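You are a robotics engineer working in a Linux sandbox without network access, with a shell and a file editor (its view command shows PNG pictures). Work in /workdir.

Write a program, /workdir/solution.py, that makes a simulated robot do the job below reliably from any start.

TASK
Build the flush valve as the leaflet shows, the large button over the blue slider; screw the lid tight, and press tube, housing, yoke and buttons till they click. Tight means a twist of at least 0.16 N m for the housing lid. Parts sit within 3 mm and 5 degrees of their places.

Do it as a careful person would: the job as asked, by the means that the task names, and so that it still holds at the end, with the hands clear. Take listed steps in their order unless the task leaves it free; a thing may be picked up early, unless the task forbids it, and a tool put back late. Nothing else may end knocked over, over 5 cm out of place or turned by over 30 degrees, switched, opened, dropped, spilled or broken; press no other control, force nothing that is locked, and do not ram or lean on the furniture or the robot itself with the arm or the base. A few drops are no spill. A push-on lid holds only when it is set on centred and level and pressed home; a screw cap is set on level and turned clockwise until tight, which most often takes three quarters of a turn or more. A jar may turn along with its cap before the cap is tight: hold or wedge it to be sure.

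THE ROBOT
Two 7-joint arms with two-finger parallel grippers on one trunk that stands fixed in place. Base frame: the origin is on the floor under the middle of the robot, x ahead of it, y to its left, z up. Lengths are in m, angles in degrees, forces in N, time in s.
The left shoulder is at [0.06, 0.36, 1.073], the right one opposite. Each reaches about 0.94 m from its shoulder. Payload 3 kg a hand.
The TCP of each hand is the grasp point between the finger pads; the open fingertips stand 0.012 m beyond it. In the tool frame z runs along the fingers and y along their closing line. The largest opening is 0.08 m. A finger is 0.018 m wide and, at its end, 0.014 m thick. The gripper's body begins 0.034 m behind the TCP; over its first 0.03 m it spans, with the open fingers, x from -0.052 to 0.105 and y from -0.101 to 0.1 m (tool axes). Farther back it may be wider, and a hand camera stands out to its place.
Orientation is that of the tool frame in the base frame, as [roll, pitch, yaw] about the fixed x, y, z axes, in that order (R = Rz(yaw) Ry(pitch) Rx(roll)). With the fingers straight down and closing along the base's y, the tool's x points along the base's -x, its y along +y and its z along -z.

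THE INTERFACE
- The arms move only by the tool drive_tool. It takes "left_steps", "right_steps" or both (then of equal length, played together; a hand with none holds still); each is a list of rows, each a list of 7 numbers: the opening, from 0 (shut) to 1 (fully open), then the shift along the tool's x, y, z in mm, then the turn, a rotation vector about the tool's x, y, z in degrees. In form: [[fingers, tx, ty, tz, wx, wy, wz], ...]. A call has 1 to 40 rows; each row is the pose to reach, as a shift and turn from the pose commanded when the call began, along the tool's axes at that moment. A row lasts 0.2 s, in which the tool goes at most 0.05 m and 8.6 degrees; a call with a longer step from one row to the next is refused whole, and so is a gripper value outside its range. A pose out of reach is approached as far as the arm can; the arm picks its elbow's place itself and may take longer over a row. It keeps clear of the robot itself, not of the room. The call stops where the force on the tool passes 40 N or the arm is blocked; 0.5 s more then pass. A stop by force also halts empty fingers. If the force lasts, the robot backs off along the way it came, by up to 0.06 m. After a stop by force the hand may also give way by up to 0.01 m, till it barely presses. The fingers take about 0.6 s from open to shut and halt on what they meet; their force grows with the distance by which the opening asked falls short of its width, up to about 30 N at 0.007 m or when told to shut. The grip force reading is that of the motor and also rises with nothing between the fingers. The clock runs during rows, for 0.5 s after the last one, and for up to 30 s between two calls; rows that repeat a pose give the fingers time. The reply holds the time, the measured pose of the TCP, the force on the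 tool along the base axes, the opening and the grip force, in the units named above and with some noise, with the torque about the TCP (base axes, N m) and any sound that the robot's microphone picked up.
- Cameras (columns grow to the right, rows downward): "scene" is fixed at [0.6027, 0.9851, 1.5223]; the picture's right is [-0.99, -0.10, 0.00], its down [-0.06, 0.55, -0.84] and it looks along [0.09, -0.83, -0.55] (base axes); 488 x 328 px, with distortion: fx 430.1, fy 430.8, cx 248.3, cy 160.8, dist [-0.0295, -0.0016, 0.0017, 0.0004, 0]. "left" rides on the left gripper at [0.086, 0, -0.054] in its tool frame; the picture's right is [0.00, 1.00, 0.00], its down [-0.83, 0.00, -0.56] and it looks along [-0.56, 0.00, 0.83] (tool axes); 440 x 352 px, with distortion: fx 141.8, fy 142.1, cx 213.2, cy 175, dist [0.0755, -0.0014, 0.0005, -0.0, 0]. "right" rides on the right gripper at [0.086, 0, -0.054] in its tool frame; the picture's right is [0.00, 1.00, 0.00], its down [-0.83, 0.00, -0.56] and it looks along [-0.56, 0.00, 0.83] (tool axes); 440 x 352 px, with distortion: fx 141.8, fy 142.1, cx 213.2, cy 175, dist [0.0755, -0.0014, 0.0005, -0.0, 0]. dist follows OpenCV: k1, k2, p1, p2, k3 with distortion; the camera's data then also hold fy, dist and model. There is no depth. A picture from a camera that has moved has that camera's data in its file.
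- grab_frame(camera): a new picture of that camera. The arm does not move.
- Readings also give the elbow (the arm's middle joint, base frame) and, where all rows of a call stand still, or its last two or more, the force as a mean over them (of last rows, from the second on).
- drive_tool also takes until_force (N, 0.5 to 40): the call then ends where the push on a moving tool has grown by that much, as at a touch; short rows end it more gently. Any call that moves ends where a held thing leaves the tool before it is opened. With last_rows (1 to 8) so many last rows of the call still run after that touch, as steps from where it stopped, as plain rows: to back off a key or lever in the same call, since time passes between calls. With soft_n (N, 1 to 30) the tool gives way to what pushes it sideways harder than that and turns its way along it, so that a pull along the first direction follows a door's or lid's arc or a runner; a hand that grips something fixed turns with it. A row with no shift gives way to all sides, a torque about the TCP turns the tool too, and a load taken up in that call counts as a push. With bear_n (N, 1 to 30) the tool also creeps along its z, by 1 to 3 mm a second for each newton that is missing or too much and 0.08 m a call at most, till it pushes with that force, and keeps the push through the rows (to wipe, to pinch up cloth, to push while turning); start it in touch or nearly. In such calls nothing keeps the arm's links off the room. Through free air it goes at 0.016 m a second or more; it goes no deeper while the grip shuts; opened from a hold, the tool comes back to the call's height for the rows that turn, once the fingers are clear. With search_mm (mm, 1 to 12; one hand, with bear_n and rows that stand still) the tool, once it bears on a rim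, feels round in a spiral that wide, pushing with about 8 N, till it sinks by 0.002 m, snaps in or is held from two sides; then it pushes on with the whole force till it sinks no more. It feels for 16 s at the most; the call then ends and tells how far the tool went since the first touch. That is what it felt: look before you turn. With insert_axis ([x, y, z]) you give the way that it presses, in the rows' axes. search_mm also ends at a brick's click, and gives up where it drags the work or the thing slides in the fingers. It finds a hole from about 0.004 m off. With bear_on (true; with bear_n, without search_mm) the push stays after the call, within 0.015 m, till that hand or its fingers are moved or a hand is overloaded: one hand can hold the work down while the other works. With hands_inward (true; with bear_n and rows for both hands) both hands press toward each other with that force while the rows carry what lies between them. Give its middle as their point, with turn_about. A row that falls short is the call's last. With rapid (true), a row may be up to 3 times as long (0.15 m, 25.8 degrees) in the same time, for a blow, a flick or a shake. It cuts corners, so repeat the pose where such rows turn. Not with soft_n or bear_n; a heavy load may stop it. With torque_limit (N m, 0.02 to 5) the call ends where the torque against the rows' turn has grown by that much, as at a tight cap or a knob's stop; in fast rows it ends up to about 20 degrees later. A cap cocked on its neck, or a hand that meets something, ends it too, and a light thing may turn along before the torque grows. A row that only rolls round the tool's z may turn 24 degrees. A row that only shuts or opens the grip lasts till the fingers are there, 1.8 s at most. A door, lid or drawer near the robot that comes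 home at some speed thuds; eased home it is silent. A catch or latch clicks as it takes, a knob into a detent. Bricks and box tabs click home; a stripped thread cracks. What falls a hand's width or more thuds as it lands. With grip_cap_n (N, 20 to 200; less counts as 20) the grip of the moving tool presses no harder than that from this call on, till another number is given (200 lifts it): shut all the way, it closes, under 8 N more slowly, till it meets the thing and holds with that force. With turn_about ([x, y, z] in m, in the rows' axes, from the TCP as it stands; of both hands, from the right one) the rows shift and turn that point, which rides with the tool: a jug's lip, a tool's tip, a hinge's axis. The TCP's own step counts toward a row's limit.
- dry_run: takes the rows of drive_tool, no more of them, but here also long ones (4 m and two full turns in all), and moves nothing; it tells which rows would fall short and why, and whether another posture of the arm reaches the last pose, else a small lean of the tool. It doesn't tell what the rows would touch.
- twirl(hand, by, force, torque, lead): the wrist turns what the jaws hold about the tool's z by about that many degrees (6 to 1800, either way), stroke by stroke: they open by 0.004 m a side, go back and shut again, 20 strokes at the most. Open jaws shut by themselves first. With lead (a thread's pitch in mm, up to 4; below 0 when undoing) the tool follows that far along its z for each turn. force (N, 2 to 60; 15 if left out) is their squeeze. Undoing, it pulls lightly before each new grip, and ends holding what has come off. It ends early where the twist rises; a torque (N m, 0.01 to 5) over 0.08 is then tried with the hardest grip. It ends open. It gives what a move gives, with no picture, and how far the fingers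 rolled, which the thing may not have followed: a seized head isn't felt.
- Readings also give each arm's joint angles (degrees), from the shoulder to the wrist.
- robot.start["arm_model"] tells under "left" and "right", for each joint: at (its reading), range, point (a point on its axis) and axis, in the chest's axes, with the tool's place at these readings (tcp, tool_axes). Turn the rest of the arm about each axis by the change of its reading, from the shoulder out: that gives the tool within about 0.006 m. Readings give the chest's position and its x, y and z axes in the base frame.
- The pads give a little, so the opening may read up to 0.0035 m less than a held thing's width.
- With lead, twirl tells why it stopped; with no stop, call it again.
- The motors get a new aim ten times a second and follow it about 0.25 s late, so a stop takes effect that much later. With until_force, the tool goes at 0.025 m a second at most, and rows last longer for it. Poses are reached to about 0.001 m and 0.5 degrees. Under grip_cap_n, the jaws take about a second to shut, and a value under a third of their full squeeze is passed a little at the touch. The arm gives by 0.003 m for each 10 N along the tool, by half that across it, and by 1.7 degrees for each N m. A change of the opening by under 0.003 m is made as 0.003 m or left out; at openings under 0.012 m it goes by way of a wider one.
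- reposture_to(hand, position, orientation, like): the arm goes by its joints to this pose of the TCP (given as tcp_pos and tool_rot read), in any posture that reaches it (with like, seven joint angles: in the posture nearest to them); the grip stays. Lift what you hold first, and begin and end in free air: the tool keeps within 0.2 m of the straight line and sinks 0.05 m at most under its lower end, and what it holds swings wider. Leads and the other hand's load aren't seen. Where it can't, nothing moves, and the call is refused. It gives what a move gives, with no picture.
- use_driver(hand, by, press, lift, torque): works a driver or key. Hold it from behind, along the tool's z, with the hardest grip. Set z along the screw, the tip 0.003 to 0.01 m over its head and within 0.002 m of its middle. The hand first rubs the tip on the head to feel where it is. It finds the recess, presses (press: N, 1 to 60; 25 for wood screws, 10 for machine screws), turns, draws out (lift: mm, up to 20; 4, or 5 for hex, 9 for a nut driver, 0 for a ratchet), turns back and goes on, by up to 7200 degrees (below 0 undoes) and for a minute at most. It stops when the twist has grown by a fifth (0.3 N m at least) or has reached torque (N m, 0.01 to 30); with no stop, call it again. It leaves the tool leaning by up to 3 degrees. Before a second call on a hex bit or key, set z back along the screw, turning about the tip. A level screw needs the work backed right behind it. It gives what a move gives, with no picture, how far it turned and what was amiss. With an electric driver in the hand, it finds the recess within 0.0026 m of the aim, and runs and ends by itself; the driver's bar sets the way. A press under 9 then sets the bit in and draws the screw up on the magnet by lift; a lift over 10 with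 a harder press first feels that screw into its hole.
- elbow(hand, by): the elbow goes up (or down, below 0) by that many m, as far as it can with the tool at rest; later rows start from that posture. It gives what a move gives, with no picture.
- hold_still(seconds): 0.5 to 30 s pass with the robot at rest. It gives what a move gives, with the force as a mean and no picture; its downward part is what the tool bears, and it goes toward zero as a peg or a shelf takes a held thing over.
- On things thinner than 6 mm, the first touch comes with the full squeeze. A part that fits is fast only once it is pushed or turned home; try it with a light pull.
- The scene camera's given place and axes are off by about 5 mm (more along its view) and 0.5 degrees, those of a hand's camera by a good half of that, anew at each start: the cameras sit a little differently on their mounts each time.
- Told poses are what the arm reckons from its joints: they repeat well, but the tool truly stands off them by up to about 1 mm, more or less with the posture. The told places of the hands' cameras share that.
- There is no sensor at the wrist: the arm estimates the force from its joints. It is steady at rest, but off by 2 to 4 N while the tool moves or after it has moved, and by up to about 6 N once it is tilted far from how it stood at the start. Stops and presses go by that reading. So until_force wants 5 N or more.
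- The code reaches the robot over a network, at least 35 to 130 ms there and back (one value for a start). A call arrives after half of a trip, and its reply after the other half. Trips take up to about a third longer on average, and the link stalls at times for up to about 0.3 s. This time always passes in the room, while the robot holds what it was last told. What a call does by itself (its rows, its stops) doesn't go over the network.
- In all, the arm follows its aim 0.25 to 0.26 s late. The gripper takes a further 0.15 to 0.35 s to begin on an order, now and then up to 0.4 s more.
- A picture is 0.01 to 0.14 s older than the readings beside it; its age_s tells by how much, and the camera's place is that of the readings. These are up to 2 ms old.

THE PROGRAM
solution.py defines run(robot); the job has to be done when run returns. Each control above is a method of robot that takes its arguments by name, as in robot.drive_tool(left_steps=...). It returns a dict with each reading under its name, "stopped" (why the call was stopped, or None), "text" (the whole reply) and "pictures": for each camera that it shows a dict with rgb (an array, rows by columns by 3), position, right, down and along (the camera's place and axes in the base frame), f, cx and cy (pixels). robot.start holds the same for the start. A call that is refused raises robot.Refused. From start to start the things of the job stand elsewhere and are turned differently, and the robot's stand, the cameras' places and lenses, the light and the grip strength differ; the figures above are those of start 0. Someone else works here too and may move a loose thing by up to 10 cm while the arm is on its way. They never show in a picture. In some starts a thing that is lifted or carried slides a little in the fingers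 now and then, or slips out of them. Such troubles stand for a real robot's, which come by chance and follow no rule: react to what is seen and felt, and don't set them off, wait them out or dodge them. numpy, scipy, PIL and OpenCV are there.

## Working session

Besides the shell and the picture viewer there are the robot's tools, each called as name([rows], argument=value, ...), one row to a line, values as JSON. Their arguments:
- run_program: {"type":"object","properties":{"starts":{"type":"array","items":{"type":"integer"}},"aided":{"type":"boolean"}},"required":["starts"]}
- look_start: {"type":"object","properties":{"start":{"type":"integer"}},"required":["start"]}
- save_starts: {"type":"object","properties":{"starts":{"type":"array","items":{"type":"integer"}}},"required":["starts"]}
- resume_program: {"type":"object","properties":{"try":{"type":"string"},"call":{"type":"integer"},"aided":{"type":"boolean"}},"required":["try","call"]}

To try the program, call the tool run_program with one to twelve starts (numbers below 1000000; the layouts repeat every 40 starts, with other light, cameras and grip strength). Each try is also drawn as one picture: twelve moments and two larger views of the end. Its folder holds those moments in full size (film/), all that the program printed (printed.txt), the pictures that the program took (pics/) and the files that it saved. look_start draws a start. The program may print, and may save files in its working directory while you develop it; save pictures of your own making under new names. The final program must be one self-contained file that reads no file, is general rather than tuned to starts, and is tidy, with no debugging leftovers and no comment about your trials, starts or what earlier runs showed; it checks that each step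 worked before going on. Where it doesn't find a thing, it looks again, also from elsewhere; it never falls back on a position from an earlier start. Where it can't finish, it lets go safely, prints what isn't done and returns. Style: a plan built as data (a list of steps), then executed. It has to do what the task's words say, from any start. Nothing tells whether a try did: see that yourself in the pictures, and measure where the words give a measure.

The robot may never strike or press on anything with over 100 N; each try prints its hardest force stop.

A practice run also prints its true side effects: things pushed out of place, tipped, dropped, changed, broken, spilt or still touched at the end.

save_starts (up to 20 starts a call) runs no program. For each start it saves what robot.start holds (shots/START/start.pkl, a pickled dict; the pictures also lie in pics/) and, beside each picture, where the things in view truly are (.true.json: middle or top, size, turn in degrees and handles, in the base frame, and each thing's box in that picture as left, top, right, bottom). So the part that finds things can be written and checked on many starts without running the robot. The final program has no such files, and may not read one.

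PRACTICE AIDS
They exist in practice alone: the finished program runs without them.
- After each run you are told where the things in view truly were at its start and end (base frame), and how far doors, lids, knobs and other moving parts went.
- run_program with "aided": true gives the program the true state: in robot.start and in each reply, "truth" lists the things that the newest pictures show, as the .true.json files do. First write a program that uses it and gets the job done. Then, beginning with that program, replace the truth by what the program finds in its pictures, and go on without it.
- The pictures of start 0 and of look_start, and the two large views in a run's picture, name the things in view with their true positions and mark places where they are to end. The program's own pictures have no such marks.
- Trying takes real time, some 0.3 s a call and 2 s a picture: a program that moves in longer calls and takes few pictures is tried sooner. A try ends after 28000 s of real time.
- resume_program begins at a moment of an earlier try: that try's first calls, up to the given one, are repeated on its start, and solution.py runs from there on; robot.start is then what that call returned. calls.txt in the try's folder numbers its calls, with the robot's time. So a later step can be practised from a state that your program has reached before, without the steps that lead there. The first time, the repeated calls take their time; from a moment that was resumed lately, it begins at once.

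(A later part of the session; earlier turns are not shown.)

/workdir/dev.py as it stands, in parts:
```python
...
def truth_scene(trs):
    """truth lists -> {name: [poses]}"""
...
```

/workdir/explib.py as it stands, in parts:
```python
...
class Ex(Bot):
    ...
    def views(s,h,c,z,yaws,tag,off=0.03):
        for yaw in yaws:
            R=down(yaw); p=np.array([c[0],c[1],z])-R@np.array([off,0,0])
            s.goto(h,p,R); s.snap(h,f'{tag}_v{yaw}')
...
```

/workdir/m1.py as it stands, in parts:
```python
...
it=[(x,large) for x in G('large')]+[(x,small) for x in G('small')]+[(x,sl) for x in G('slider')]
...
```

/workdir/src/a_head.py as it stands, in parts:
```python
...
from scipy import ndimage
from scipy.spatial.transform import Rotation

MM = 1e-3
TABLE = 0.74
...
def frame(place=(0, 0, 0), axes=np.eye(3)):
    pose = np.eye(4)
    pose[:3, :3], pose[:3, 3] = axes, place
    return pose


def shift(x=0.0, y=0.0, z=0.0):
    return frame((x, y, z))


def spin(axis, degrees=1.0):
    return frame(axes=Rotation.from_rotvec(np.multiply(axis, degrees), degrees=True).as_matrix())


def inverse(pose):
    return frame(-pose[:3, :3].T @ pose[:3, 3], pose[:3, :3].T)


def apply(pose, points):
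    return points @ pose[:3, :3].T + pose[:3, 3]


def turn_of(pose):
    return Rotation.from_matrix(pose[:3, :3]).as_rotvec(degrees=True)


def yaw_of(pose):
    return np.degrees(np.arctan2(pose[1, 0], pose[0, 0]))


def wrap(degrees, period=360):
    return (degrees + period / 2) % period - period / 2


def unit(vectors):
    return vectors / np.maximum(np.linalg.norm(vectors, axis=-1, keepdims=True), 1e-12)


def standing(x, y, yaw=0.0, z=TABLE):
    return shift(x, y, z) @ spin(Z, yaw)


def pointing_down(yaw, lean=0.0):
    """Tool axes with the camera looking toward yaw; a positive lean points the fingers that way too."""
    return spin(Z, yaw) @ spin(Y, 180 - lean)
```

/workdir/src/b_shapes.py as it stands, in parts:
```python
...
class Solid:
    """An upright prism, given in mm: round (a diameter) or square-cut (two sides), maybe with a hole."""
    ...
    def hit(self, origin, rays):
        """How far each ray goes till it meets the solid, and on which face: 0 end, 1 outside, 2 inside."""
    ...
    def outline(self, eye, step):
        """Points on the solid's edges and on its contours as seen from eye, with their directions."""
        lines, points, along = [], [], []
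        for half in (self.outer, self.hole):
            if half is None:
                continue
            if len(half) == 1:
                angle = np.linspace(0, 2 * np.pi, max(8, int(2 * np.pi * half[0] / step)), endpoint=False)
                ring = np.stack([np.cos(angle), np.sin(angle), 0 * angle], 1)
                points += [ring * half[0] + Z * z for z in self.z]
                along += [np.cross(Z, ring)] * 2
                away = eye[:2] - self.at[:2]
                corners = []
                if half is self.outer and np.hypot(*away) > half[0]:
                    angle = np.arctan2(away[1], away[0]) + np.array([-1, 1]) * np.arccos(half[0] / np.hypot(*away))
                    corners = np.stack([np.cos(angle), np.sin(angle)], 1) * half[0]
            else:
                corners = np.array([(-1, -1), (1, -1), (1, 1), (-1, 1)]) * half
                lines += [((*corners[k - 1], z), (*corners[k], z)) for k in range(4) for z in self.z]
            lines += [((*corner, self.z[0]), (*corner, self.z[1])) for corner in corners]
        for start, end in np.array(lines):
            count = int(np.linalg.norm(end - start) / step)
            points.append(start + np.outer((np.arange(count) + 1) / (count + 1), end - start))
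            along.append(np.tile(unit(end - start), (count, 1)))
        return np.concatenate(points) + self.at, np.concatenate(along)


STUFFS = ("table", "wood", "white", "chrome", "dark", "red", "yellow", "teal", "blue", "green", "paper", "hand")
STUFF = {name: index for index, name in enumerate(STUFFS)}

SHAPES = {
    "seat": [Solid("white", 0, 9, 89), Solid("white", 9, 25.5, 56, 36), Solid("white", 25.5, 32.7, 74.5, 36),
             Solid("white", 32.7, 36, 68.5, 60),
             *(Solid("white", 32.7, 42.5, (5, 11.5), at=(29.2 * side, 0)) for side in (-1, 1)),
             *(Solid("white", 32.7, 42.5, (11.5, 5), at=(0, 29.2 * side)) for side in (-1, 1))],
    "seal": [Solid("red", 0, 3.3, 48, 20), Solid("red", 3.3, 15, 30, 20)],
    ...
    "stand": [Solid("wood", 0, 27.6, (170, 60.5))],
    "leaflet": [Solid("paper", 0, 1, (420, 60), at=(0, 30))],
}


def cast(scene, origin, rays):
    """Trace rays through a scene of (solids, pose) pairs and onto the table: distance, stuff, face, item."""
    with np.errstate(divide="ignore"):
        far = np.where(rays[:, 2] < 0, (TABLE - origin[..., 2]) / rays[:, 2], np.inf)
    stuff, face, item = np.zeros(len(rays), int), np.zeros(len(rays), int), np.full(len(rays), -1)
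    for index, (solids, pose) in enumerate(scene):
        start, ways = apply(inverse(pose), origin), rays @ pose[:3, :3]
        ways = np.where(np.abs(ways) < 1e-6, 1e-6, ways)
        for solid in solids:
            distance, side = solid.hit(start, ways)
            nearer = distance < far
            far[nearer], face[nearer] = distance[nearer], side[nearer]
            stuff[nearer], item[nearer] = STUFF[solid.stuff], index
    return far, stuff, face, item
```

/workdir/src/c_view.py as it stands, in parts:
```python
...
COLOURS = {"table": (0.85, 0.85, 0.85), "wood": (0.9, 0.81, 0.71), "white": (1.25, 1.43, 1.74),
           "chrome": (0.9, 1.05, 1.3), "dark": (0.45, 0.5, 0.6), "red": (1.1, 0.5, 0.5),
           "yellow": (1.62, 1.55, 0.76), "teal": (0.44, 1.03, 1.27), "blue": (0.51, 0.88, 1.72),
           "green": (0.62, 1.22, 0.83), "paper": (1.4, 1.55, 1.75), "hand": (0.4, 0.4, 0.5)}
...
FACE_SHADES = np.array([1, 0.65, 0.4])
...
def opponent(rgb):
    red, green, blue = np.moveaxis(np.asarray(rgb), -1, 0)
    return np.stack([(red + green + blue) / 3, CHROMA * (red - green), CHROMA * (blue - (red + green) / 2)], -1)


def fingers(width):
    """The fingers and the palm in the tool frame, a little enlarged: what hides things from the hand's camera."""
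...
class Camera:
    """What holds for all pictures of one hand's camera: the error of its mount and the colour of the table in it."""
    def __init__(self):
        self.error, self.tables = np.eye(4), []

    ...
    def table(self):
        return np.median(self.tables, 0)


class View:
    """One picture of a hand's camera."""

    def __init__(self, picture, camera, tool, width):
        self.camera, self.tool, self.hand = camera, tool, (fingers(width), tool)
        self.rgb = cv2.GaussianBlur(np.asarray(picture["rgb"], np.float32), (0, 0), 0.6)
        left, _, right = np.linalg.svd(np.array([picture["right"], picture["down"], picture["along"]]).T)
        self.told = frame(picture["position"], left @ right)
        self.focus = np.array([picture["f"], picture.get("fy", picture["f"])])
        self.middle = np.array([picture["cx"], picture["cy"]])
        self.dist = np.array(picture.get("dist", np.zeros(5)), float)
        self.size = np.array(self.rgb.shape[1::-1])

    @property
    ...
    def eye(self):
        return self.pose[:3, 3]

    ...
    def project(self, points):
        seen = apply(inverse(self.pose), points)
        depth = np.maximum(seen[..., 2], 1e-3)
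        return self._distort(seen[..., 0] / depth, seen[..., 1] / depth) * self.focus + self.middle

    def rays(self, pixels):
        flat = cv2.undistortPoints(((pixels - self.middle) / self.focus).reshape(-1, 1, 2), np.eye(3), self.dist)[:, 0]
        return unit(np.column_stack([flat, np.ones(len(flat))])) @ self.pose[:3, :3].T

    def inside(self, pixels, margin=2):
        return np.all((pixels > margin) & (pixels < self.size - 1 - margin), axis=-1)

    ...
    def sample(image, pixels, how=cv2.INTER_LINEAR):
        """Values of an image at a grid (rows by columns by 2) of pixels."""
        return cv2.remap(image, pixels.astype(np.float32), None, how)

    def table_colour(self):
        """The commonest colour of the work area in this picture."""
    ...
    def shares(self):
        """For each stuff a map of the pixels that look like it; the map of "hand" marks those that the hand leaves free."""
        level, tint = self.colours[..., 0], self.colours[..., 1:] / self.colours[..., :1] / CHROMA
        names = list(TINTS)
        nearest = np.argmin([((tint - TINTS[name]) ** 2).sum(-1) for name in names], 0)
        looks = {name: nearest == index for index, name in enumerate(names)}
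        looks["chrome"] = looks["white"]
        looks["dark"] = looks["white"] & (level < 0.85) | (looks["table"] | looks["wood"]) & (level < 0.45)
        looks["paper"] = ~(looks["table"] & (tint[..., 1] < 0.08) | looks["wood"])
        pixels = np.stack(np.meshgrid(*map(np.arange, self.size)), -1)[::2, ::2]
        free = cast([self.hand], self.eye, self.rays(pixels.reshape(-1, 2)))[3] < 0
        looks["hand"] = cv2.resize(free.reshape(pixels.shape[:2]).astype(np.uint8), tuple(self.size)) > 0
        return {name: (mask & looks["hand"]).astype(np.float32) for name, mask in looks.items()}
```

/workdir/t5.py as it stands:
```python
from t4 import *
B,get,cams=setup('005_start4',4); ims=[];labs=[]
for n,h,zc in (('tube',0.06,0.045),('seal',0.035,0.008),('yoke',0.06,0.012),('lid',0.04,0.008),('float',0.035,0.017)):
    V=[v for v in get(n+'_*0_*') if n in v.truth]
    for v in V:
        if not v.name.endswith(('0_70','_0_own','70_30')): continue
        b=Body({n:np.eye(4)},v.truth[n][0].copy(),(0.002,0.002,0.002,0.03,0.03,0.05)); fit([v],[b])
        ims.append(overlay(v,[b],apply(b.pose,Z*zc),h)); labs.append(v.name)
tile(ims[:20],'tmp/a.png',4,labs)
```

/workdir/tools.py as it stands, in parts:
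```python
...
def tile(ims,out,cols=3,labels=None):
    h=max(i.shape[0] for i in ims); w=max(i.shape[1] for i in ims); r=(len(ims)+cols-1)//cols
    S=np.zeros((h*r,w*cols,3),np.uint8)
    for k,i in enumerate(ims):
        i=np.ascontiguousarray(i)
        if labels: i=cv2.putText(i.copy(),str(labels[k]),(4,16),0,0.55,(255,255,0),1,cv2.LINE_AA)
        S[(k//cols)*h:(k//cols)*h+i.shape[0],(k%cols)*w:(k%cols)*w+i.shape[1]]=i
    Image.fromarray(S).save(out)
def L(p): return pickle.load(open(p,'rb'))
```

```bash
cd /workdir; mkdir -p old; mv e[0-9]*.py m1.py m2.py meas.py t1.py t5.py explib.py old/; cp -r src old/src0
python3 - <<'E'
import re
p='/workdir/src/a_head.py'; s=open(p).read()
s=s.replace('''def pointing_down(yaw, lean=0.0):
    """Tool axes with the camera looking toward yaw; a positive lean points the fingers that way too."""
    return spin(Z, yaw) @ spin(Y, 180 - lean)
''','''def pointing_down(heading, lean=0.0):
    """Tool axes with the camera looking toward heading; a positive lean points the fingers that way too."""
    return spin(Z, heading) @ spin(Y, 180 - lean)


def heading_of(pose):
    return np.degrees(np.arctan2(-pose[0, 1], pose[1, 1]))


def at_height(pose, z):
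    return shift(z=z - pose[2, 3]) @ pose


def distance(one, two):
    return np.linalg.norm(one[:3, 3] - two[:3, 3])


def tilt_of(pose):
    return np.degrees(np.arccos(np.clip(pose[2, 2], -1, 1)))
''')
open(p,'w').write(s)

p='/workdir/src/b_shapes.py'; s=open(p).read()
s=s.replace('''    "leaflet": [Solid("paper", 0, 1, (420, 60), at=(0, 30))],
}
''','''    "leaflet foot": [Solid("paper", 0, 1, (420, 60), at=(0, 30))],
    "leaflet": [Solid("paper", 0, min(1.45 * (back + 10), 270), (424, 10), at=(0, back + 5)) for back in range(0, 200, 10)],
}


def kind_of(name):
    return name.split(" #")[0]


@dataclass
class Body:
    """Parts that move as one, each with its place in the body."""
    parts: dict
    pose: np.ndarray

    def place(self, name):
        return self.pose @ self.parts[name]

    def scene(self):
        return [(SHAPES[kind_of(name)], self.place(name)) for name in self.parts]

    def points(self):
        return np.concatenate([apply(pose, solid.points) for solids, pose in self.scene() for solid in solids])


def single(name, pose):
    return Body({name: np.eye(4)}, pose)
''')
s=s.replace('''        return np.concatenate(points) + self.at, np.concatenate(along)
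''','''        return np.concatenate(points) + self.at, np.concatenate(along)

    @cached_property
    def points(self):
        return self.outline(10 * X, 2 * MM)[0]
''')
s=s.replace("distance, side = solid.hit(start, ways)\n            nearer = distance < far\n            far[nearer], face[nearer] = distance[nearer], side[nearer]","met, side = solid.hit(start, ways)\n            nearer = met < far\n            far[nearer], face[nearer] = met[nearer], side[nearer]")
open(p,'w').write(s)

p='/workdir/src/c_view.py'; s=open(p).read()
s=s.replace("self.error, self.tables = np.eye(4), []","self.error, self.certainty, self.tables = np.eye(4), np.eye(6), []")
s=s.replace('''    """One picture of a hand's camera."""

    def __init__(self, picture, camera, tool, width):
        self.camera, self.tool, self.hand = camera, tool, (fingers(width), tool)
''','''    """One picture of a hand's camera; load is the scene of what the hand holds."""

    def __init__(self, picture, camera, tool, width, load=()):
        self.camera, self.hand, self.load = camera, (fingers(width), tool), load
''')
s=s.replace("cast([self.hand], self.eye, self.rays(","cast([self.hand, *self.load], self.eye, self.rays(")
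open(p,'w').write(s)
E
cat > src/d_find.py <<'E'


# ---------------------------------------------------------------- finding things

class Survey:
    """Several pictures merged into maps of the table, one for each height and stuff."""
    CELL = 2 * MM

    def __init__(self, views, low=(0.46, -0.66), high=(1.12, 0.5)):
        self.views, self.layers = views, {}
        self.grid = np.stack(np.meshgrid(*(np.arange(a, b, self.CELL) for a, b in zip(low, high)), [0]), -1)[:, :, 0]

    def layer(self, stuff, level):
        """The share of the pictures that show this stuff at each place, level cells above the table."""
        if level not in self.layers:
            points = self.grid + Z * (TABLE + level * self.CELL)
            sums = dict.fromkeys(self.views[0].shares, 0)
            for view in self.views:
                pixels = view.project(points)
                weight = np.float32(np.maximum(unit(view.eye - points)[..., 2], 0) ** 4)
                for name, share in view.shares.items():
                    sums[name] = sums[name] + weight * view.sample(share, pixels)
            self.layers[level] = {name: (total / (sums["hand"] + 0.01)) ** 2 for name, total in sums.items()}
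        return self.layers[level][stuff]

    def match(self, body):
        """How well each place looks like the top of a body (given at the origin), with nothing of its kind around it."""
        reach = int(np.abs(body.points()[:, :2]).max() / self.CELL) + 6
        across = np.arange(-reach, reach + 1) * self.CELL
        origins = np.stack(np.meshgrid(across, across, [TABLE + 1]), -1).reshape(-1, 3)
        far, stuff, _, item = (values.reshape(len(across), -1) for values in
                               cast(body.scene(), origins, np.tile(-Z, (len(origins), 1))))
        level, solid = 2 * np.round((1 - far) / self.CELL / 2).astype(int), item >= 0
        main = np.bincount(stuff[solid]).argmax()
        gap, nearest = ndimage.distance_transform_edt(~ndimage.binary_fill_holes(solid), return_indices=True)

        def share(kind, mask, levels=level):
            return sum(cv2.filter2D(self.layer(STUFFS[kind], height), -1, np.float32(mask & (levels == height)))
                       for height in np.unique(levels[mask])) / mask.sum()

        score = share(main, solid & (stuff == main))
        for kind in set(stuff[solid]) - {main}:
            score *= 0.7 + 0.3 * share(kind, solid & (stuff == kind))
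        return score - share(main, (gap > 1) & (gap < 5), level[tuple(nearest)])

    def find(self, parts, poses, room):
        """The best (score, body) for parts that lie like one of poses, at a place that the room leaves free."""
        free = room.height(self.grid) <= TABLE
        best = (-np.inf, None)
        for pose in poses:
            score = np.where(free, self.match(Body(parts, pose)), -1)
            cell = np.unravel_index(score.argmax(), score.shape)
            if score[cell] > best[0]:
                best = (score[cell], Body(parts, frame(self.grid[cell]) @ pose))
        return best
E
cat > src/e_fit.py <<'E'


# ---------------------------------------------------------------- measuring by edges

MOUNT = (0.003, 0.003, 0.005, 0.008, 0.008, 0.008)


@dataclass
class Gauge:
    """A body to be measured. slack: how far it may shift (mm) along and turn (degrees) about the axes of pivot."""
    body: Body
    slack: tuple = (10, 10, 0, 0, 0, 10)
    pivot: np.ndarray = None
    support: dict = field(default_factory=dict)

    def __post_init__(self):
        self.slack = np.multiply(self.slack, [MM] * 3 + [np.radians(1)] * 3)
        self.pivot = frame(self.body.pose[:3, 3]) if self.pivot is None else self.pivot


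def visible_edges(view, solids, pose, scene):
    """Edge points of a part that the view shows, their normals in the picture and the colour step to expect."""
    away = np.linalg.norm(apply(pose, Z * solids[-1].z[1]) - view.eye)
    step = np.clip(2.5 * away / view.focus[0], 1.5 * MM, 4 * MM)
    outlines = [solid.outline(apply(inverse(pose), view.eye), step) for solid in solids]
    points = apply(pose, np.concatenate([each[0] for each in outlines]))
    along = np.concatenate([each[1] for each in outlines]) @ pose[:3, :3].T
    pixels = view.project(points)
    keep = view.inside(pixels, 4)
    offset = points[keep] - view.eye
    keep[keep] = cast(scene, view.eye, unit(offset))[0] > np.linalg.norm(offset, axis=1) - 0.3 * MM
    if not keep.any():
        return None
    points, pixels = points[keep], pixels[keep]
    tangent = view.project(points + along[keep] * step) - pixels
    normal = unit(tangent)[:, ::-1] * (1, -1)
    _, stuff, face, _ = (values.reshape(2, -1) for values in
                         cast(scene, view.eye, view.rays(pixels + normal * [[[0.7]], [[-0.7]]])))
    colour = opponent([COLOURS[name] for name in STUFFS])[stuff] * FACE_SHADES[face][..., None]
    change = colour[0] - colour[1]
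    mirror = ((stuff == STUFF["chrome"]) & (face > 0)).any(0)
    vague = (stuff[0] == stuff[1]) & ((face[0] == 2) == (face[1] == 2)) | mirror
    change[vague | (np.linalg.norm(change, axis=1) < 0.15)] = 0
    weight = np.minimum(np.linalg.norm(tangent, axis=1) / 2, 1) * np.where(vague, 0.5, 1) * np.where(mirror, 0.5, 1)
    keep = (stuff != STUFF["hand"]).all(0)
    return tuple(each[keep] for each in (points, normal, unit(change), weight)) if keep.any() else None


def seek_edges(view, points, normal, change, reach):
    """How far off, in pixels along the normals, the picture shows these edges, and how clearly (0 to 1)."""
    steps = np.arange(-reach - 1, reach + 1.01, 0.25)
    line = view.project(points)[:, None] + normal[:, None] * steps[:, None]
    side = (normal[:, ::-1] * (1, -1))[:, None]
    profile = sum(view.sample(view.colours, line + k * side, cv2.INTER_CUBIC) for k in (-0.8, 0, 0.8)) / 3
    slope, steps = profile[:, 4:] - profile[:, :-4], steps[2:-2]
    strength = np.where(change.any(1)[:, None], np.einsum("nsc,nc->ns", slope, change), np.linalg.norm(slope, axis=2))
    before, here, after = strength[:, :-2], strength[:, 1:-1], strength[:, 2:]
    peaks = np.where((here >= before) & (here > after), np.maximum(here, 0), 0)
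    pick = np.arange(len(points)), (np.sqrt(peaks) * np.exp(-(steps[1:-1] / reach) ** 2)).argmax(1)
    bend = np.minimum(before[pick] - 2 * here[pick] + after[pick], -1e-9)
    offset = steps[1:-1][pick[1]] + 0.25 * np.clip((before[pick] - after[pick]) / bend / 2, -1, 1)
    return offset, np.clip((peaks[pick] - 0.02) / 0.1, 0, 1)


def near_sight(view, pose, scene):
    """The items of a scene that may stand before or right behind a part at pose."""
    way = unit(pose[:3, 3] - view.eye)
    return [item for item in scene if np.linalg.norm(np.cross(item[1][:3, 3] - view.eye, way)) < 0.13]


def edge_equations(views, gauges, others, cameras, reach):
    """Rows of: how an edge point moves with each unknown, how far off it is, and its weight. Sets the supports."""
    scene = [item for gauge in gauges for item in gauge.body.scene()] + list(others)
    rows = [np.zeros((0, 6 * (len(gauges) + len(cameras)) + 2))]
    for index, gauge in enumerate(gauges):
        for name, (solids, pose) in zip(gauge.body.parts, gauge.body.scene()):
            found, total = 0, 3
            for view in views:
                edges = visible_edges(view, solids, pose, [*near_sight(view, pose, scene), view.hand])
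                if edges is None:
                    continue
                points, normal, change, weight = edges
                offset, clear = seek_edges(view, points, normal, change, reach)
                found, total = found + weight @ ((np.abs(offset) < 0.9) & (clear > 0.2)), total + weight.sum()
                flow = (view.project(points + np.eye(3)[:, None] * 1e-5) - view.project(points)) * 1e5
                pull = np.einsum("knc,nc->nk", flow, normal)
                slopes = np.zeros((len(points), len(gauges) + len(cameras), 2, 3))
                slopes[:, index] = np.stack([pull, np.cross(points - gauge.pivot[:3, 3], pull)], 1) @ gauge.pivot[:3, :3]
                if cameras:
                    slopes[:, len(gauges) + cameras.index(view.camera)] = \
                        -np.stack([pull, np.cross(points - view.eye, pull)], 1) @ view.pose[:3, :3]
                rows.append(np.column_stack([slopes.reshape(len(points), -1), offset, weight * clear]))
            gauge.support[name] = found / total
    return np.concatenate(rows)


def fit(views, gauges, others=(), calibrate=False, reaches=(5, 4, 3, 2, 2, 1.5, 1.5)):
    """Move the bodies, and if asked the cameras on their mounts, till the edges lie where the views show them.

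    Leaves in each gauge's support, for each part, the share of its visible edges that were found."""
    cameras = list(dict.fromkeys(view.camera for view in views)) if calibrate else []
    slack = np.ravel([gauge.slack for gauge in gauges] + [MOUNT] * len(cameras))
    prior = block_diag(np.eye(6 * len(gauges)), *(camera.certainty for camera in cameras))
    moved = np.zeros(len(slack))
    for reach in reaches:
        rows = edge_equations(views, gauges, others, cameras, reach)
        slopes, offset, weight, step = rows[:, :-2] * slack, rows[:, -2], rows[:, -1], np.zeros(len(slack))
        for scale in (reach / 2, reach / 3, reach / 4, reach / 4):
            weighted = slopes.T * weight / (1 + ((offset - slopes @ step) / scale) ** 2)
            doubt = np.linalg.inv(weighted @ slopes + prior)
            step = doubt @ (weighted @ offset - prior @ moved)
        moved += step
        changes = [frame(slide) @ spin(np.degrees(twist)) for slide, twist in (step * slack).reshape(-1, 2, 3)]
        for gauge, change in zip(gauges, changes):
            gauge.body.pose = gauge.pivot @ change @ inverse(gauge.pivot) @ gauge.body.pose
            gauge.pivot = gauge.pivot @ frame(change[:3, 3])
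        for camera, change in zip(cameras, changes[len(gauges):]):
            camera.error = camera.error @ change
    for index, camera in enumerate(cameras, len(gauges)):
        camera.certainty = 0.7 * np.linalg.inv(doubt[6 * index:6 * index + 6, 6 * index:6 * index + 6])
E
sed -i 's/^from scipy.spatial.transform import Rotation/from scipy.linalg import block_diag\nfrom scipy.spatial.transform import Rotation/' src/a_head.py
cat > src/f_arm.py <<'E'


# ---------------------------------------------------------------- room to move

class Room:
    """Height maps of some bodies, grown by several margins."""
    CELL, CORNER, SIZE = 2 * MM, np.array([0.2, -0.8]), np.array([550, 750])
    MARGINS = np.array([0, 4, 8, 14]) * MM

    def __init__(self, bodies):
        heights = np.zeros(self.SIZE[::-1], np.float32)
        outlines = [apply(pose, solid.points) for body in bodies for solids, pose in body.scene() for solid in solids]
        for points in sorted(outlines, key=lambda each: each[:, 2].max()):
            cv2.fillConvexPoly(heights, cv2.convexHull(self.cells(points)), float(points[:, 2].max()))
        sides = 2 * np.round(self.MARGINS / self.CELL).astype(int) + 1
        self.grown = [cv2.dilate(heights, cv2.getStructuringElement(cv2.MORPH_ELLIPSE, (side, side))) + margin
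                      for side, margin in zip(sides, self.MARGINS)]

    def cells(self, points):
        return np.clip(np.round((points[..., :2] - self.CORNER) / self.CELL), 0, self.SIZE - 1).astype(np.int32)

    def height(self, points):
        cells = self.cells(points)
        return self.grown[0][cells[..., 1], cells[..., 0]]

    def tightness(self, points):
        """How many of the margins the points reach into: 0 in free air, 4 in touch with a body or the table."""
        if points[:, 2].min() < TABLE + MM:
            return len(self.MARGINS)
        columns, rows = self.cells(points).T
        return sum(bool((heights[rows, columns] > points[:, 2]).any()) for heights in self.grown)


def block(xs, ys, zs):
    """Points on the faces of a box that is given in mm."""
    lines = [np.linspace(*ends, int((ends[1] - ends[0]) / step) + 2) for ends, step in zip((xs, ys, zs), (5, 5, 9))]
    grid = np.stack(np.meshgrid(*lines, indexing="ij"), -1)
    return np.concatenate([face.reshape(-1, 3) for face in (grid[[0, -1]], grid[:, [0, -1]], grid[:, :, -1])]) * MM


GRIPPER = np.concatenate([block((-26, 26), (-104, 104), (-60, -34)), block((-32, 32), (-104, 104), (-126, -60)),
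                          block((-53, -27), (-17, 17), (-85, -45)), block((72, 111), (-16, 16), (-88, -49)),
                          block((30, 100), (-16, 16), (-110, -75)), block((-46, 46), (-46, 90), (-157, -110))])
FINGER = np.concatenate([block((-9, 9), (0, 15), (0, 12)), block((-10, 10), (0, 20), (-14, 0)),
                         block((-11, 11), (0, 27), (-34, -14))])
WRIST = block((-50, 140), (-70, 70), (-160, -157))


# ---------------------------------------------------------------- the arms

class Mishap(Exception):
    """Something went otherwise than planned."""


class Hand:
    """One arm with its gripper and camera. load is the body that it holds, with its pose in the tool frame."""
    WIDEST, SWING = 0.08, 148

    def __init__(self, robot, side):
        self.robot, self.side, self.camera = robot, side, Camera()
        self.sign = 1 if side == "left" else -1
        self.shoulder = np.add(robot.start["chest position"], robot.start["arm_model"][side]["point"][0])
        self.opening, self.load, self.clicks = self.WIDEST, None, 0
        self.read(robot.start)

    def read(self, reply):
        axes = Rotation.from_euler("xyz", reply[f"{self.side}_tool_rot"], degrees=True).as_matrix()
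        self.pose, self.width = frame(reply[f"{self.side}_tcp_pos"], axes), reply[f"{self.side}_grip_width"]
        self.twist, self.stopped = reply[f"{self.side}_wrist_torque"][2], reply["stopped"]
        self.clicks += sum(line.count("snap") for line in reply["text"].splitlines() if line.startswith("heard"))

    def carried(self):
        return Body(self.load.parts, self.pose @ self.load.pose)

    def look(self):
        picture = self.robot.grab_frame(camera=self.side)["pictures"][self.side]
        return View(picture, self.camera, self.pose, self.width, self.carried().scene() if self.load else ())

    def stretch(self, pose):
        """From the shoulder to the wrist."""
        return apply(pose, -0.207 * Z) - self.shoulder

    def mid_heading(self, pose):
        """The heading that puts the last joint in the middle of its range."""
        x, y, _ = self.stretch(pose)
        return np.degrees(np.arctan2(y, x)) - 45 * self.sign

    def swing(self, pose):
        return wrap(heading_of(pose) - self.mid_heading(pose))

    def spare_reach(self, pose):
        x, y, z = self.stretch(pose)
        return 0.712 - np.hypot(np.hypot(x, y) - 0.088, z)

    def reaches(self, pose):
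        return self.spare_reach(pose) > 0 and abs(self.swing(pose)) <= self.SWING

    def bulk(self, pose, opening):
        """Points on the gripper and the wrist, were the tool at pose."""
        finger = FINGER + Y * opening / 2
        back = -self.stretch(pose) @ pose[:3, :3]
        wrist = apply(spin(Z, np.degrees(np.arctan2(back[1], back[0]))), WRIST)
        return apply(pose, np.concatenate([GRIPPER, finger, finger * (1, -1, 1), wrist]))

    def route(self, start, goal, pace=0.04):
        """Poses a row apart from start to goal, turning the way that the last joint allows."""
        headings = [self.mid_heading(pose) + self.swing(pose) for pose in (start, goal)]
        tilts = [frame(axes=(spin(Z, -heading) @ pose)[:3, :3]) for heading, pose in zip(headings, (start, goal))]
        turn, tip = headings[1] - headings[0], turn_of(inverse(tilts[0]) @ tilts[1])
        count = int(max(distance(start, goal) / pace, (abs(turn) + np.linalg.norm(tip)) / 7.5)) + 1
        return [frame(start[:3, 3] + share * (goal - start)[:3, 3]) @ spin(Z, headings[0] + share * turn)
                @ tilts[0] @ spin(tip, share) for share in np.arange(1, count + 1) / count]

    def send(self, rows, **options):
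        rows = [[float(value) for value in (self.opening / self.WIDEST, *row)] for row in rows]
        self.read(self.robot.drive_tool(**{f"{self.side}_steps": rows}, **options))

    def drive(self, poses, **options):
        """Go through poses, in as many calls as it takes, unless a call is stopped."""
        while poses:
            steps = [inverse(self.pose) @ pose for pose in poses[:40]]
            rows = [np.concatenate([step[:3, 3] / MM, turn_of(step)]) for step in steps]
            rows = list(itertools.takewhile(lambda row: np.linalg.norm(row[3:]) < 130, rows))
            if distance(self.pose, poses[0]) > 0.049 or np.linalg.norm(turn_of(steps[0])) > 8.5:
                raise Mishap(f"the {self.side} arm fell behind on its way")
            self.send(rows, **options)
            poses = [] if self.stopped else poses[len(rows):]

    def go(self, *goals, pace=0.04):
        """Go straight from one goal to the next, and come to rest at the last."""
        legs = zip((self.pose, *goals), goals)
        self.drive([pose for start, goal in legs for pose in self.route(start, goal, pace)] + [goals[-1]] * 2)
        if distance(self.pose, goals[-1]) > 6 * MM:
            raise Mishap(f"the {self.side} arm did not arrive ({self.stopped})")

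    def aim(self, goal):
        """Go to a goal close by, and again if the tool ends beside it."""
        self.go(goal, pace=0.01)
        for _ in range(3):
            if np.linalg.norm((self.pose - goal)[:2, 3]) > 0.35 * MM:
                self.go(shift(-1.5 * MM, 4 * MM, 5 * MM) @ goal, goal, pace=0.01)

    def rise(self, by, pace=0.02):
        self.go(shift(z=by) @ self.pose, pace=pace)

    def lower(self, z, force, pace=2 * MM):
        """Go slowly down to a height, or till something bears the tool with that force."""
        goal = at_height(self.pose, z)
        while self.pose[2, 3] > z + MM:
            before = self.pose[2, 3]
            self.drive(self.route(self.pose, goal, pace), until_force=force)
            if self.pose[2, 3] > before - 1.5 * MM:
                break

    def search(self, force, width):
        """Feel round for a hole below the held part."""
        self.send([np.zeros(6)] * 6, bear_n=force, search_mm=width, insert_axis=(-self.pose[2, :3]).tolist())

    def roll(self, by, pace=22, **options):
        """Turn about the tool's axis; seen from above, a positive turn is clockwise."""
        count = int(abs(by) / pace) + 1
        self.send([[0, 0, 0, 0, 0, by * min(row / count, 1)] for row in range(1, count + 3)], **options)

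    def grip(self, opening):
        self.opening = min(opening, self.WIDEST)
        self.send([np.zeros(6)])
E
cat > src/g_plan.py <<'E'


# ---------------------------------------------------------------- choosing a grip

@dataclass(frozen=True)
class Handling:
    """How a part is taken. Heights and widths are in mm, turns in degrees."""
    height: float           # of the TCP over the part's foot
    every: int = 90         # the jaws fit after each such turn about the part's axis
    alike: int = 180        # the part is the same after such a turn
    squeeze: float = 0      # the opening that holds it


ROUND = 15
HANDLING = {"seal": Handling(18.5, ROUND, ROUND, squeeze=25), "tube": Handling(79, ROUND, ROUND),
            "float": Handling(30, ROUND, ROUND), "housing": Handling(72, ROUND), "lid": Handling(15, ROUND, ROUND),
            "post": Handling(70, alike=90), "blue slider": Handling(24), "green slider": Handling(24),
            "yoke": Handling(17, 180, 360), "large button": Handling(22.5), "small button": Handling(22.5)}
LEANS = (0, -8, 8, -16, 16, -24, 24, -32, 32, -45, 45)
TIGHTNESS_COSTS = (0, 0.5, 2, 8, np.inf)
PLAY = 7 * MM


@dataclass
class Move:
    """A way for a hand to bring a part to a target; hold is the part's pose in the tool frame."""
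    cost: float
    hand: Hand
    hold: np.ndarray
    width: float
    target: np.ndarray


def width_in(name, hold):
    """How wide a part is between the finger pads."""
    points = single(name, hold).points()
    between = (np.abs(points[:, 0]) < 10 * MM) & (points[:, 2] < 12 * MM)
    return 2 * np.abs(points[between, 1]).max() if between.any() else np.inf


def grips(name, pose):
    """Tool poses that take a part at pose with level jaws, each with its lean."""
    handling = HANDLING[kind_of(name)]
    for turn, lean in itertools.product(range(0, 360, handling.every), LEANS):
        jaws = pose @ spin(Z, turn)
        if abs(jaws[2, 1]) < 0.2:
            tool = frame(apply(pose, Z * handling.height * MM)) @ pointing_down(heading_of(jaws), lean)
            yield shift(z=max(0, TABLE + 2 * MM - apply(tool, FINGER)[:, 2].min())) @ tool, lean


def best_move(hand, name, pose, targets, room):
    """The cheapest move of a part from pose to one of targets, given as (cost, pose); None if there is none."""
    best, known = None, {}

    def cost_at(tool, opening):
        key = np.round(tool, 3).tobytes(), round(opening, 3)
        if key not in known:
            free = hand.reaches(tool) and tool[2, 2] < -0.65
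            known[key] = TIGHTNESS_COSTS[room.tightness(hand.bulk(tool, opening))] if free else np.inf
        return known[key]

    for tool, lean in sorted(grips(name, pose), key=lambda grip: abs(grip[1])):
        hold, effort = inverse(tool) @ pose, abs(lean) / 16
        if best and effort > best.cost:
            break
        width = width_in(name, hold)
        effort += cost_at(tool, width + 2 * PLAY) if width < hand.WIDEST - PLAY else np.inf
        for extra, target in targets if effort < (best.cost if best else np.inf) else ():
            goal = target @ inverse(hold)
            cost = effort + extra + cost_at(goal, width + PLAY) / 2 + abs(hand.swing(goal) - hand.swing(tool)) / 360
            if cost < (best.cost if best else np.inf):
                best = Move(cost, hand, hold, width, target)
    return best
E
```

```text
(no output)
```

```bash
cd /workdir; cat > src/h_job.py <<'E'


# ---------------------------------------------------------------- the job

@dataclass(frozen=True)
class Fitting:
    """Where a part goes. Lengths are in mm."""
    part: str
    on: str                 # the part that it is placed by
    place: tuple            # x and z of its foot from the foot of that one
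    mouth: float            # this far over its place it enters
    press: float = 0        # the force (N) that makes it click
    drop: float = 0         # this far over its place it is let go, to slide home on its guide


class Lost(Mishap):
    """A part is not where it was thought to be."""

    def __init__(self, part):
        super().__init__(f"the {part} is not where it was")
        self.part = part


STAND = {"stand": np.eye(4), "tube": shift(-58 * MM, 0, 16 * MM),
         "post #1": shift(4 * MM, 0, 8 * MM), "post #2": shift(58 * MM, 0, 8 * MM)}
# What stands on the table, large things first, with the turns to try; 0 is square to the robot.
LAYOUT = [({"leaflet foot": np.eye(4)}, range(-35, 36, 5)), (STAND, range(-180, 180, 6))] + [
    ({name: np.eye(4)}, turns) for name, turns in (
        ("seat", range(-45, 45, 10)), ("housing", range(-90, 90, 10)), ("yoke", range(-90, 90, 8)),
        ("lid", [0]), ("float", [0]), ("seal", [0]),
        ("blue slider", range(-90, 90, 15)), ("green slider", range(-90, 90, 15)),
        ("large button", range(-90, 90, 15)), ("small button", range(-90, 90, 15)))]
LOOKOUTS = {"left": [(0.70, 0.15)], "right": [(0.70, -0.10), (0.72, -0.33)]}
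SEEN = 0.35


class Job:
    def __init__(self, robot):
        self.left, self.right = Hand(robot, "left"), Hand(robot, "right")
        self.things = []

    # ---- what is where

    def body_of(self, name):
        return next(body for body in self.things if name in body.parts)

    def pose_of(self, name):
        return self.body_of(name).place(name)

    def without(self, *names):
        return [Body({name: place for name, place in body.parts.items() if name not in names}, body.pose)
                for body in self.things]

    def detach(self, name):
        body = self.body_of(name)
        part = single(name, body.pose @ body.parts.pop(name))
        self.things = [each for each in self.things if each.parts]
        return part

    def measure(self, views, gauges, **options):
        names = [name for gauge in gauges for name in gauge.body.parts]
        others = [item for body in self.without("leaflet", *names) for item in body.scene()]
        fit(views, gauges, others, **options)

    # ---- getting about

    def travel(self, hand, goal):
        """Rise, go across clear of everything, and come down to goal."""
        room, start = Room(self.things), hand.pose
        load = hand.load.points()[::2] if hand.load else np.zeros((0, 3))
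        for z in np.arange(max(start[2, 3], goal[2, 3]), 1.1, 0.01):
            up, over = at_height(start, z), at_height(goal, z)
            if not any(room.tightness(np.vstack([hand.bulk(pose, max(hand.width, hand.opening)), apply(pose, load)]))
                       for pose in [up, *hand.route(up, over, 0.02)]):
                break
        hand.go(up, over, goal)

    def park(self, hand):
        goal = shift(0.38, 0.4 * hand.sign, 1.05) @ pointing_down(0)
        if distance(hand.pose, goal) > 0.01:
            self.travel(hand, goal)

    def use(self, hand):
        self.park(self.left if hand is self.right else self.right)
        return hand

    def circle(self, hand, place, count):
        """Pictures from all round, with the tool upright at this place or as near as it gets."""
        while hand.spare_reach(frame(place) @ pointing_down(0)) < 0:
            place = place + 0.01 * unit((hand.shoulder - place) * (1, 1, 0))
        room, place = Room(self.things), frame(place)
        while place[2, 3] < 1.05 and any(room.tightness(hand.bulk(place @ pointing_down(heading), hand.opening))
                                         for heading in range(0, 360, 15)):
            place = shift(z=0.01) @ place
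        turn = np.copysign(360 / count, hand.swing(hand.pose))
        self.travel(hand, place @ pointing_down(hand.mid_heading(place @ pointing_down(0)) + turn * (count - 1) / 2))
        views = [hand.look()]
        for _ in range(count - 1):
            hand.roll(turn)
            views.append(hand.look())
        return views

    # ---- looking

    def sweep(self):
        views = []
        for hand in (self.left, self.right):
            self.use(hand)
            for x, y in LOOKOUTS[hand.side]:
                views += self.circle(hand, np.array([x, y, 0.95]), 4)
        for view in views:
            view.camera.tables.append(view.table_colour())
        return views

    def survey(self):
        """Find everything on the table, and with that how the cameras sit on the hands."""
        views, self.things = self.sweep(), []
        maps = Survey(views)
        for parts, turns in LAYOUT:
            score, body = maps.find(dict(parts), [standing(0, 0, turn - 90) for turn in turns], Room(self.things))
            if score < 0.2:
                raise Mishap(f"the {next(iter(parts))} was not found")
            self.things.append(single("leaflet", body.pose) if "leaflet foot" in parts else body)
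        self.measure(views, [self.on_table(body) for body in self.things[1:]], calibrate=True)

    @staticmethod
    def on_table(body):
        round_ = all(name in HANDLING and HANDLING[name].alike == ROUND for name in body.parts)
        return Gauge(body, (10, 10, 0, 0, 0, 0 if round_ else 10))

    def refresh(self, name, views, **options):
        """Measure anew where the body stands that this part belongs to."""
        gauge = self.on_table(self.body_of(name))
        self.measure(views, [gauge], **options)
        if max(gauge.support.values()) < SEEN:
            raise Lost(name)

    def look_over(self, name):
        points = self.body_of(name).points()
        return self.circle(self.use(self.right), np.array([*self.pose_of(name)[:2, 3], points[:, 2].max() + 0.03]), 3)

    def relocate(self, name):
        """Look for a part round its last place, then all over the table."""
        body = self.body_of(name)
        self.things.remove(body)
        hand = self.left if self.right.spare_reach(body.pose @ pointing_down(0)) < -0.1 and not self.right.load else self.right
        near = body.pose[:2, 3]
        turns = [0] if not self.on_table(body).slack[5] else range(-180, 180, 10)
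        try:
            for wide in (False, True):
                views = self.sweep() if wide else self.circle(self.use(hand), np.array([*near, 0.97]), 4)
                maps = Survey(views) if wide else Survey(views, near - 0.2, near + 0.2)
                score, found = maps.find(body.parts, [standing(0, 0, turn) for turn in turns], Room(self.things))
                gauge = self.on_table(found)
                self.measure(views, [gauge])
                if score > 0.25 and max(gauge.support.values()) > SEEN:
                    body.pose = found.pose
                    return
            raise Lost(name)
        finally:
            self.things.append(body)

    def check_load(self, hand, view):
        """Measure how the part sits in the fingers."""
        name, = hand.load.parts
        if hand.width < 3 * MM:
            self.things.append(hand.carried())
            hand.load = None
            raise Lost(name)
        gauge = Gauge(hand.carried(), (1, 0.2, 0.5, 0.2, 1, 0), hand.pose)
        self.measure([view], [gauge], reaches=(3, 2, 1.5, 1.5))
        if not HANDLING[kind_of(name)].squeeze:
            hand.load.pose = inverse(hand.pose) @ gauge.body.pose

    # ---- handling

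    def targets(self, step):
        alike = HANDLING[kind_of(step.part)].alike
        place = self.pose_of(step.on) @ shift(step.place[0] * MM, 0, (step.place[1] + step.drop) * MM)
        return [(float(turn > 0 and alike == 180), place @ spin(Z, turn)) for turn in range(0, 360, alike)]

    def free_spot(self, hand, name, room):
        """Targets on the table where the right hand can take a part from any side."""
        grid = np.stack(np.meshgrid(np.arange(0.4, 1, 0.01), np.arange(-0.7, 0.5, 0.01), [TABLE]), -1)[:, :, 0]
        low, tall = (ndimage.distance_transform_edt(room.height(grid) <= TABLE + height) * 0.01 for height in (0, 0.05))
        radius = np.linalg.norm(single(name, np.eye(4)).points()[:, :2], axis=1).max()
        cost = (np.maximum(radius + 0.045 - low, 0) / 0.01 + np.maximum(0.14 - tall, 0) / 0.03
                + np.linalg.norm(grid - self.pose_of(name)[:3, 3], axis=-1) / 0.3)
        for each in {hand, self.right}:
            cost[np.linalg.norm((grid - each.shoulder)[..., :2], axis=-1) > 0.78] = np.inf
        cost[(grid[..., 0] < 0.53 + radius) | (np.abs(grid[..., 1]) > 0.5) | (low < radius + 0.015)] = np.inf
        x, y, _ = grid[np.unravel_index(cost.argmin(), cost.shape)]
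        return [(3 + cost.min(), standing(x, y, yaw)) for yaw in range(0, 360, ROUND)]

    def choose(self, step):
        """The right hand's move to the valve, unless it is better to set the part down elsewhere first."""
        name, room = step.part, Room(self.without(step.part))
        moves = [best_move(self.right, name, self.pose_of(name), self.targets(step), room)]
        if not moves[0] or moves[0].cost > 3:
            moves += [best_move(hand, name, self.pose_of(name), self.free_spot(hand, name, room), room)
                      for hand in (self.right, self.left)]
        if not any(moves):
            raise Mishap(f"no way to take the {name}")
        return min(filter(None, moves), key=lambda move: move.cost)

    def take(self, name, move):
        hand, planned = self.use(move.hand), self.pose_of(name)
        top = single(name, planned).points()[:, 2].max()
        hand.opening = min(move.width + 2 * PLAY, hand.WIDEST)
        views = []
        for clearance in (0.08, 0.025):
            self.travel(hand, at_height(self.pose_of(name) @ inverse(move.hold), top + clearance))
            views.append(hand.look())
            self.refresh(name, views[-1:])
            if distance(self.pose_of(name), planned) > 8 * MM:
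                raise Mishap(f"the {name} has moved")
        tool = self.pose_of(name) @ inverse(move.hold)
        hand.go(at_height(tool, hand.pose[2, 3]))
        hand.lower(tool[2, 3], 8, pace=4 * MM)
        if hand.pose[2, 3] > tool[2, 3] + 2.5 * MM:
            hand.rise(0.04)
            raise Mishap(f"the hand met something on its way down to the {name}")
        squeeze = HANDLING[kind_of(name)].squeeze * MM
        hand.grip(squeeze)
        if not squeeze and abs(hand.width - move.width) > 3.5 * MM:
            hand.grip(move.width + 2 * PLAY)
            hand.rise(0.04)
            raise Mishap(f"the {name} was not gripped as meant")
        off = inverse(hand.pose) @ tool
        hand.load = self.detach(name)
        hand.load.pose = shift(off[0, 3], 0, off[2, 3]) @ spin(Y, turn_of(off)[1]) @ move.hold
        self.check_load(hand, hand.look())
        hand.rise(0.03, pace=0.01)

    def release(self, hand, drop=0.0):
        part = hand.carried()
        part.pose = shift(z=-drop) @ part.pose
        width = width_in(*hand.load.parts, hand.load.pose)
        hand.grip(min(width, hand.WIDEST) + PLAY if np.isfinite(width) else hand.width + PLAY)
        hand.load = None
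        self.things.append(part)
        hand.rise(max(part.points()[:, 2].max() + 0.025 - hand.pose[2, 3], 0.02), pace=0.01)

    def set_down(self, hand, target):
        self.travel(hand, shift(z=0.02) @ target @ inverse(hand.load.pose))
        self.check_load(hand, hand.look())
        hand.lower(hand.pose[2, 3] + TABLE - hand.carried().points()[:, 2].min() - 2 * MM, 6)
        self.release(hand)
        self.things[-1].pose = standing(*self.things[-1].pose[:2, 3], yaw_of(self.things[-1].pose))

    def insert(self, step, turn):
        """Put the part that the right hand holds in its place, turned so much about its axis."""
        hand = self.right

        def goal(height):
            target = self.targets(step)[0][1] @ spin(Z, turn)
            return shift(z=(height - step.drop) * MM) @ target @ inverse(hand.load.pose)

        self.travel(hand, goal(step.mouth + 8))
        view = hand.look()
        self.check_load(hand, view)
        valve = self.body_of("seat")
        gauge = self.on_table(Body(valve.parts, valve.pose))
        fit([view], [gauge], view.load)
        hand.aim(goal(step.mouth + 3))
        home = goal(step.drop)[2, 3]
        for width in (3, 5, 0):
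            hand.lower(home - (0 if step.drop else 2 * MM), 7)
            if hand.pose[2, 3] < home + 2.5 * MM or not width:
                break
            hand.search(8, width)
        if hand.pose[2, 3] > home + 2.5 * MM:
            hand.go(at_height(hand.pose, goal(step.mouth + 8)[2, 3]), pace=0.01)
            raise Mishap(f"the {step.part} did not go in")
        if step.press:
            hand.lower(home - 0.025, step.press, pace=MM)
        self.release(hand, step.drop * MM)

    def verify(self, step, turn):
        """See that the part sits in its place, and make it part of the valve."""
        valve, part = self.body_of("seat"), self.body_of(step.part)
        place = shift(step.place[0] * MM, 0, step.place[1] * MM) @ spin(Z, turn)
        part.pose = valve.place(step.on) @ place
        views = self.circle(self.right, np.array([*valve.pose[:2, 3], max(valve.points()[:, 2].max(), part.points()[:, 2].max()) + 0.03]), 3)
        self.things.remove(part)
        whole = Body({**valve.parts, step.part: inverse(valve.pose) @ part.pose}, valve.pose)
        self.measure(views, [self.on_table(whole)])
        self.things.append(part)
        valve.pose, part.pose = whole.pose, whole.place(step.part)
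        gauges = [self.on_table(valve), Gauge(part, (2, 2, 2, 1, 1, 0 if HANDLING[kind_of(step.part)].alike == ROUND else 3))]
        self.measure(views, gauges, calibrate=True, reaches=(3, 2, 1.5, 1.5))
        off = inverse(valve.place(step.on) @ place) @ part.pose
        if gauges[1].support[step.part] < SEEN:
            raise Lost(step.part)
        if np.linalg.norm(off[:3, 3]) > 2.5 * MM or np.linalg.norm(turn_of(off)) > 8:
            raise Mishap(f"the {step.part} does not sit right")
        self.things.remove(part)
        valve.parts[step.part] = valve.parts[step.on] @ place @ standing(*off[:2, 3], yaw_of(off), 0)

    # ---- steps

    def inspect(self, name):
        self.refresh(name, self.look_over(name), calibrate=True)

    def install(self, step):
        while not self.right.load:
            move = self.choose(step)
            self.take(step.part, move)
            if move.target[2, 3] < TABLE + MM:
                self.set_down(move.hand, move.target)
            else:
                self.turn = yaw_of(inverse(self.pose_of(step.on)) @ move.target)
        self.insert(step, self.turn)
        self.verify(step, self.turn)

    def tighten(self, name):
        hand, valve = self.use(self.right), self.body_of("seat")
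        width = width_in(name, inverse(shift(z=HANDLING[name].height * MM) @ pointing_down(0)))
        hand.opening = width + 2 * PLAY
        for _ in range(8):
            place = frame(apply(valve.place(name), Z * HANDLING[name].height * MM))
            tool = place @ pointing_down(hand.mid_heading(place @ pointing_down(0)) + 140)
            hand.go(at_height(hand.pose, tool[2, 3] + 0.02))
            hand.roll(hand.swing(hand.pose) - 140)
            hand.go(shift(z=0.02) @ tool, tool, pace=0.01)
            hand.grip(0)
            hand.send([np.zeros(6)] * 3, bear_n=20, bear_on=True)
            before = hand.swing(hand.pose)
            hand.roll(240, pace=8, bear_n=20, bear_on=True, torque_limit=0.17)
            twists = []
            if hand.stopped:
                for _ in range(4):
                    hand.roll(8, pace=3, bear_n=30, bear_on=True)
                    twists.append(hand.twist)
            sunk = (before - hand.swing(hand.pose)) / 360 * 3 * MM
            hand.rise(6 * MM)
            hand.grip(width + 2 * PLAY)
            hand.rise(0.02)
            valve.parts[name] = shift(z=-sunk) @ valve.parts[name]
            self.refresh("seat", [hand.look()])
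            if twists and np.mean(twists[1:]) > 0.18:
                valve.parts[name] = at_height(valve.parts[name], valve.parts["housing"][2, 3] + 78 * MM)
                return
        raise Mishap("the lid did not get tight")

    def attempt(self, action, *details):
        lost = None
        for _ in range(5):
            try:
                if lost:
                    self.relocate(lost)
                getattr(self, action)(*details)
                return True
            except Mishap as mishap:
                print(f"{action}: {mishap}")
                lost = getattr(mishap, "part", None)
        return False

    def finish(self):
        for hand in (self.left, self.right):
            if hand.load:
                name, = hand.load.parts
                self.things.append(hand.carried())
                spot = self.free_spot(hand, name, Room(self.without(name)))[0][1]
                self.things.pop()
                self.set_down(hand, standing(*spot[:2, 3], yaw_of(hand.carried().pose)))
            self.park(hand)


PLAN = [
    ("survey",),
    ("inspect", "seat"),
    ("install", Fitting("seal", "seat", (0, 34), mouth=9)),
    ("install", Fitting("tube", "seal", (0, 4), mouth=11, press=26)),
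    ("install", Fitting("float", "tube", (0, 18), mouth=78, drop=18)),
    ("install", Fitting("housing", "seat", (0, 34), mouth=100, press=30)),
    ("install", Fitting("lid", "housing", (0, 87), mouth=13)),
    ("tighten", "lid"),
    ("inspect", "seat"),
    ("install", Fitting("post #1", "housing", (-40.8, 30), mouth=14.5)),
    ("install", Fitting("post #2", "housing", (40.8, 30), mouth=14.5)),
    ("install", Fitting("blue slider", "housing", (-40.8, 44.5), mouth=65.5, drop=11)),
    ("install", Fitting("green slider", "housing", (40.8, 44.5), mouth=65.5, drop=11)),
    ("install", Fitting("yoke", "housing", (0, 102.5), mouth=7.5, press=25)),
    ("install", Fitting("large button", "yoke", (-12.3, 16.5), mouth=8.3, press=20)),
    ("install", Fitting("small button", "yoke", (17.8, 16.5), mouth=8.3, press=20)),
]


def run(robot):
    job = Job(robot)
    for index, step in enumerate(PLAN):
        if not job.attempt(*step):
            print("Not done:", PLAN[index:])
            break
    job.finish()
E
python3 - <<'E'
p='/workdir/src/f_arm.py'; s=open(p).read()
s=s.replace('''        self.drive([pose for start, goal in legs for pose in self.route(start, goal, pace)] + [goals[-1]] * 2)
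''','''        self.drive([pose for start, goal in legs for pose in (*self.route(start, goal, pace), goal)] + [goals[-1]])
''')
open(p,'w').write(s)
p='/workdir/src/b_shapes.py'; s=open(p).read()
s=s.replace("@dataclass\nclass Body","@dataclass(eq=False)\nclass Body")
open(p,'w').write(s)
E
cat > p1.py <<'E'
# offline check of the planner on the 40 layouts
from dev import *
import time,sys
class R0:
    def __init__(s,d): s.start=d
def things_of(s):
    trs=[json.load(open(f)) for f in glob.glob(f'shots/{s}/pics/*.true.json')]
    trs=[t if isinstance(t,list) else t.get('things',t) for t in trs]
    T=truth_scene(trs); out=[single('leaflet',T['leaflet'][0]@shift(y=-0.0965)),Body(dict(STAND),T['stand'][0])]
    sl=T.pop('slider'); T['blue slider']=sl[:1]; T['green slider']=sl[1:]
    for n in T:
        if n not in('leaflet','stand','tube','post') and T[n]: out.append(single(n,T[n][0]))
    return out
for s in range(int(sys.argv[1]),int(sys.argv[2])):
    job=Job(R0(L(f'shots/{s}/start.pkl'))); job.things=things_of(s); out=[]; t=time.time()
    for st in PLAN:
        if st[0]!='install': continue
        st=st[1]
        if not any(st.part in b.parts for b in job.things): out.append(st.part+'?'); break
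        for k in range(3):
            try: m=job.choose(st)
            except Mishap: out.append(st.part[:5]+':FAIL'); m=None; break
            tool=job.pose_of(st.part)@inverse(m.hold); lean=np.degrees(np.arcsin(-tool[2,0]))
            aside=m.target[2,3]<TABLE+MM
            if aside or m.cost>1.4 or k: out.append(f"{st.part[:5]}:{m.hand.side[0]}{'A' if aside else ''} {m.cost:.1f}/{lean:.0f}")
            if not aside: break
            b=job.detach(st.part); b.pose=m.target; job.things.append(b)
        job.detach(st.part); v=job.body_of('seat'); v.parts[st.part]=v.parts[st.on]@shift(st.place[0]*MM,0,(st.place[1]-(9 if st.part=='lid' else 0))*MM)
    print(s,round(time.time()-t,1),' | '.join(out),flush=True)
E
python3 p1.py 0 40
```

```text
Traceback (most recent call last):
  File "/workdir/p1.py", line 15, in <module>
    job=Job(R0(L(f'shots/{s}/start.pkl'))); job.things=things_of(s); out=[]; t=time.time()
                                                       ~~~~~~~~~^^^
  File "/workdir/p1.py", line 9, in things_of
    T=truth_scene(trs); out=[single('leaflet',T['leaflet'][0]@shift(y=-0.0965)),Body(dict(STAND),T['stand'][0])]
                                              ~^^^^^^^^^^^
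KeyError: 'leaflet'
```

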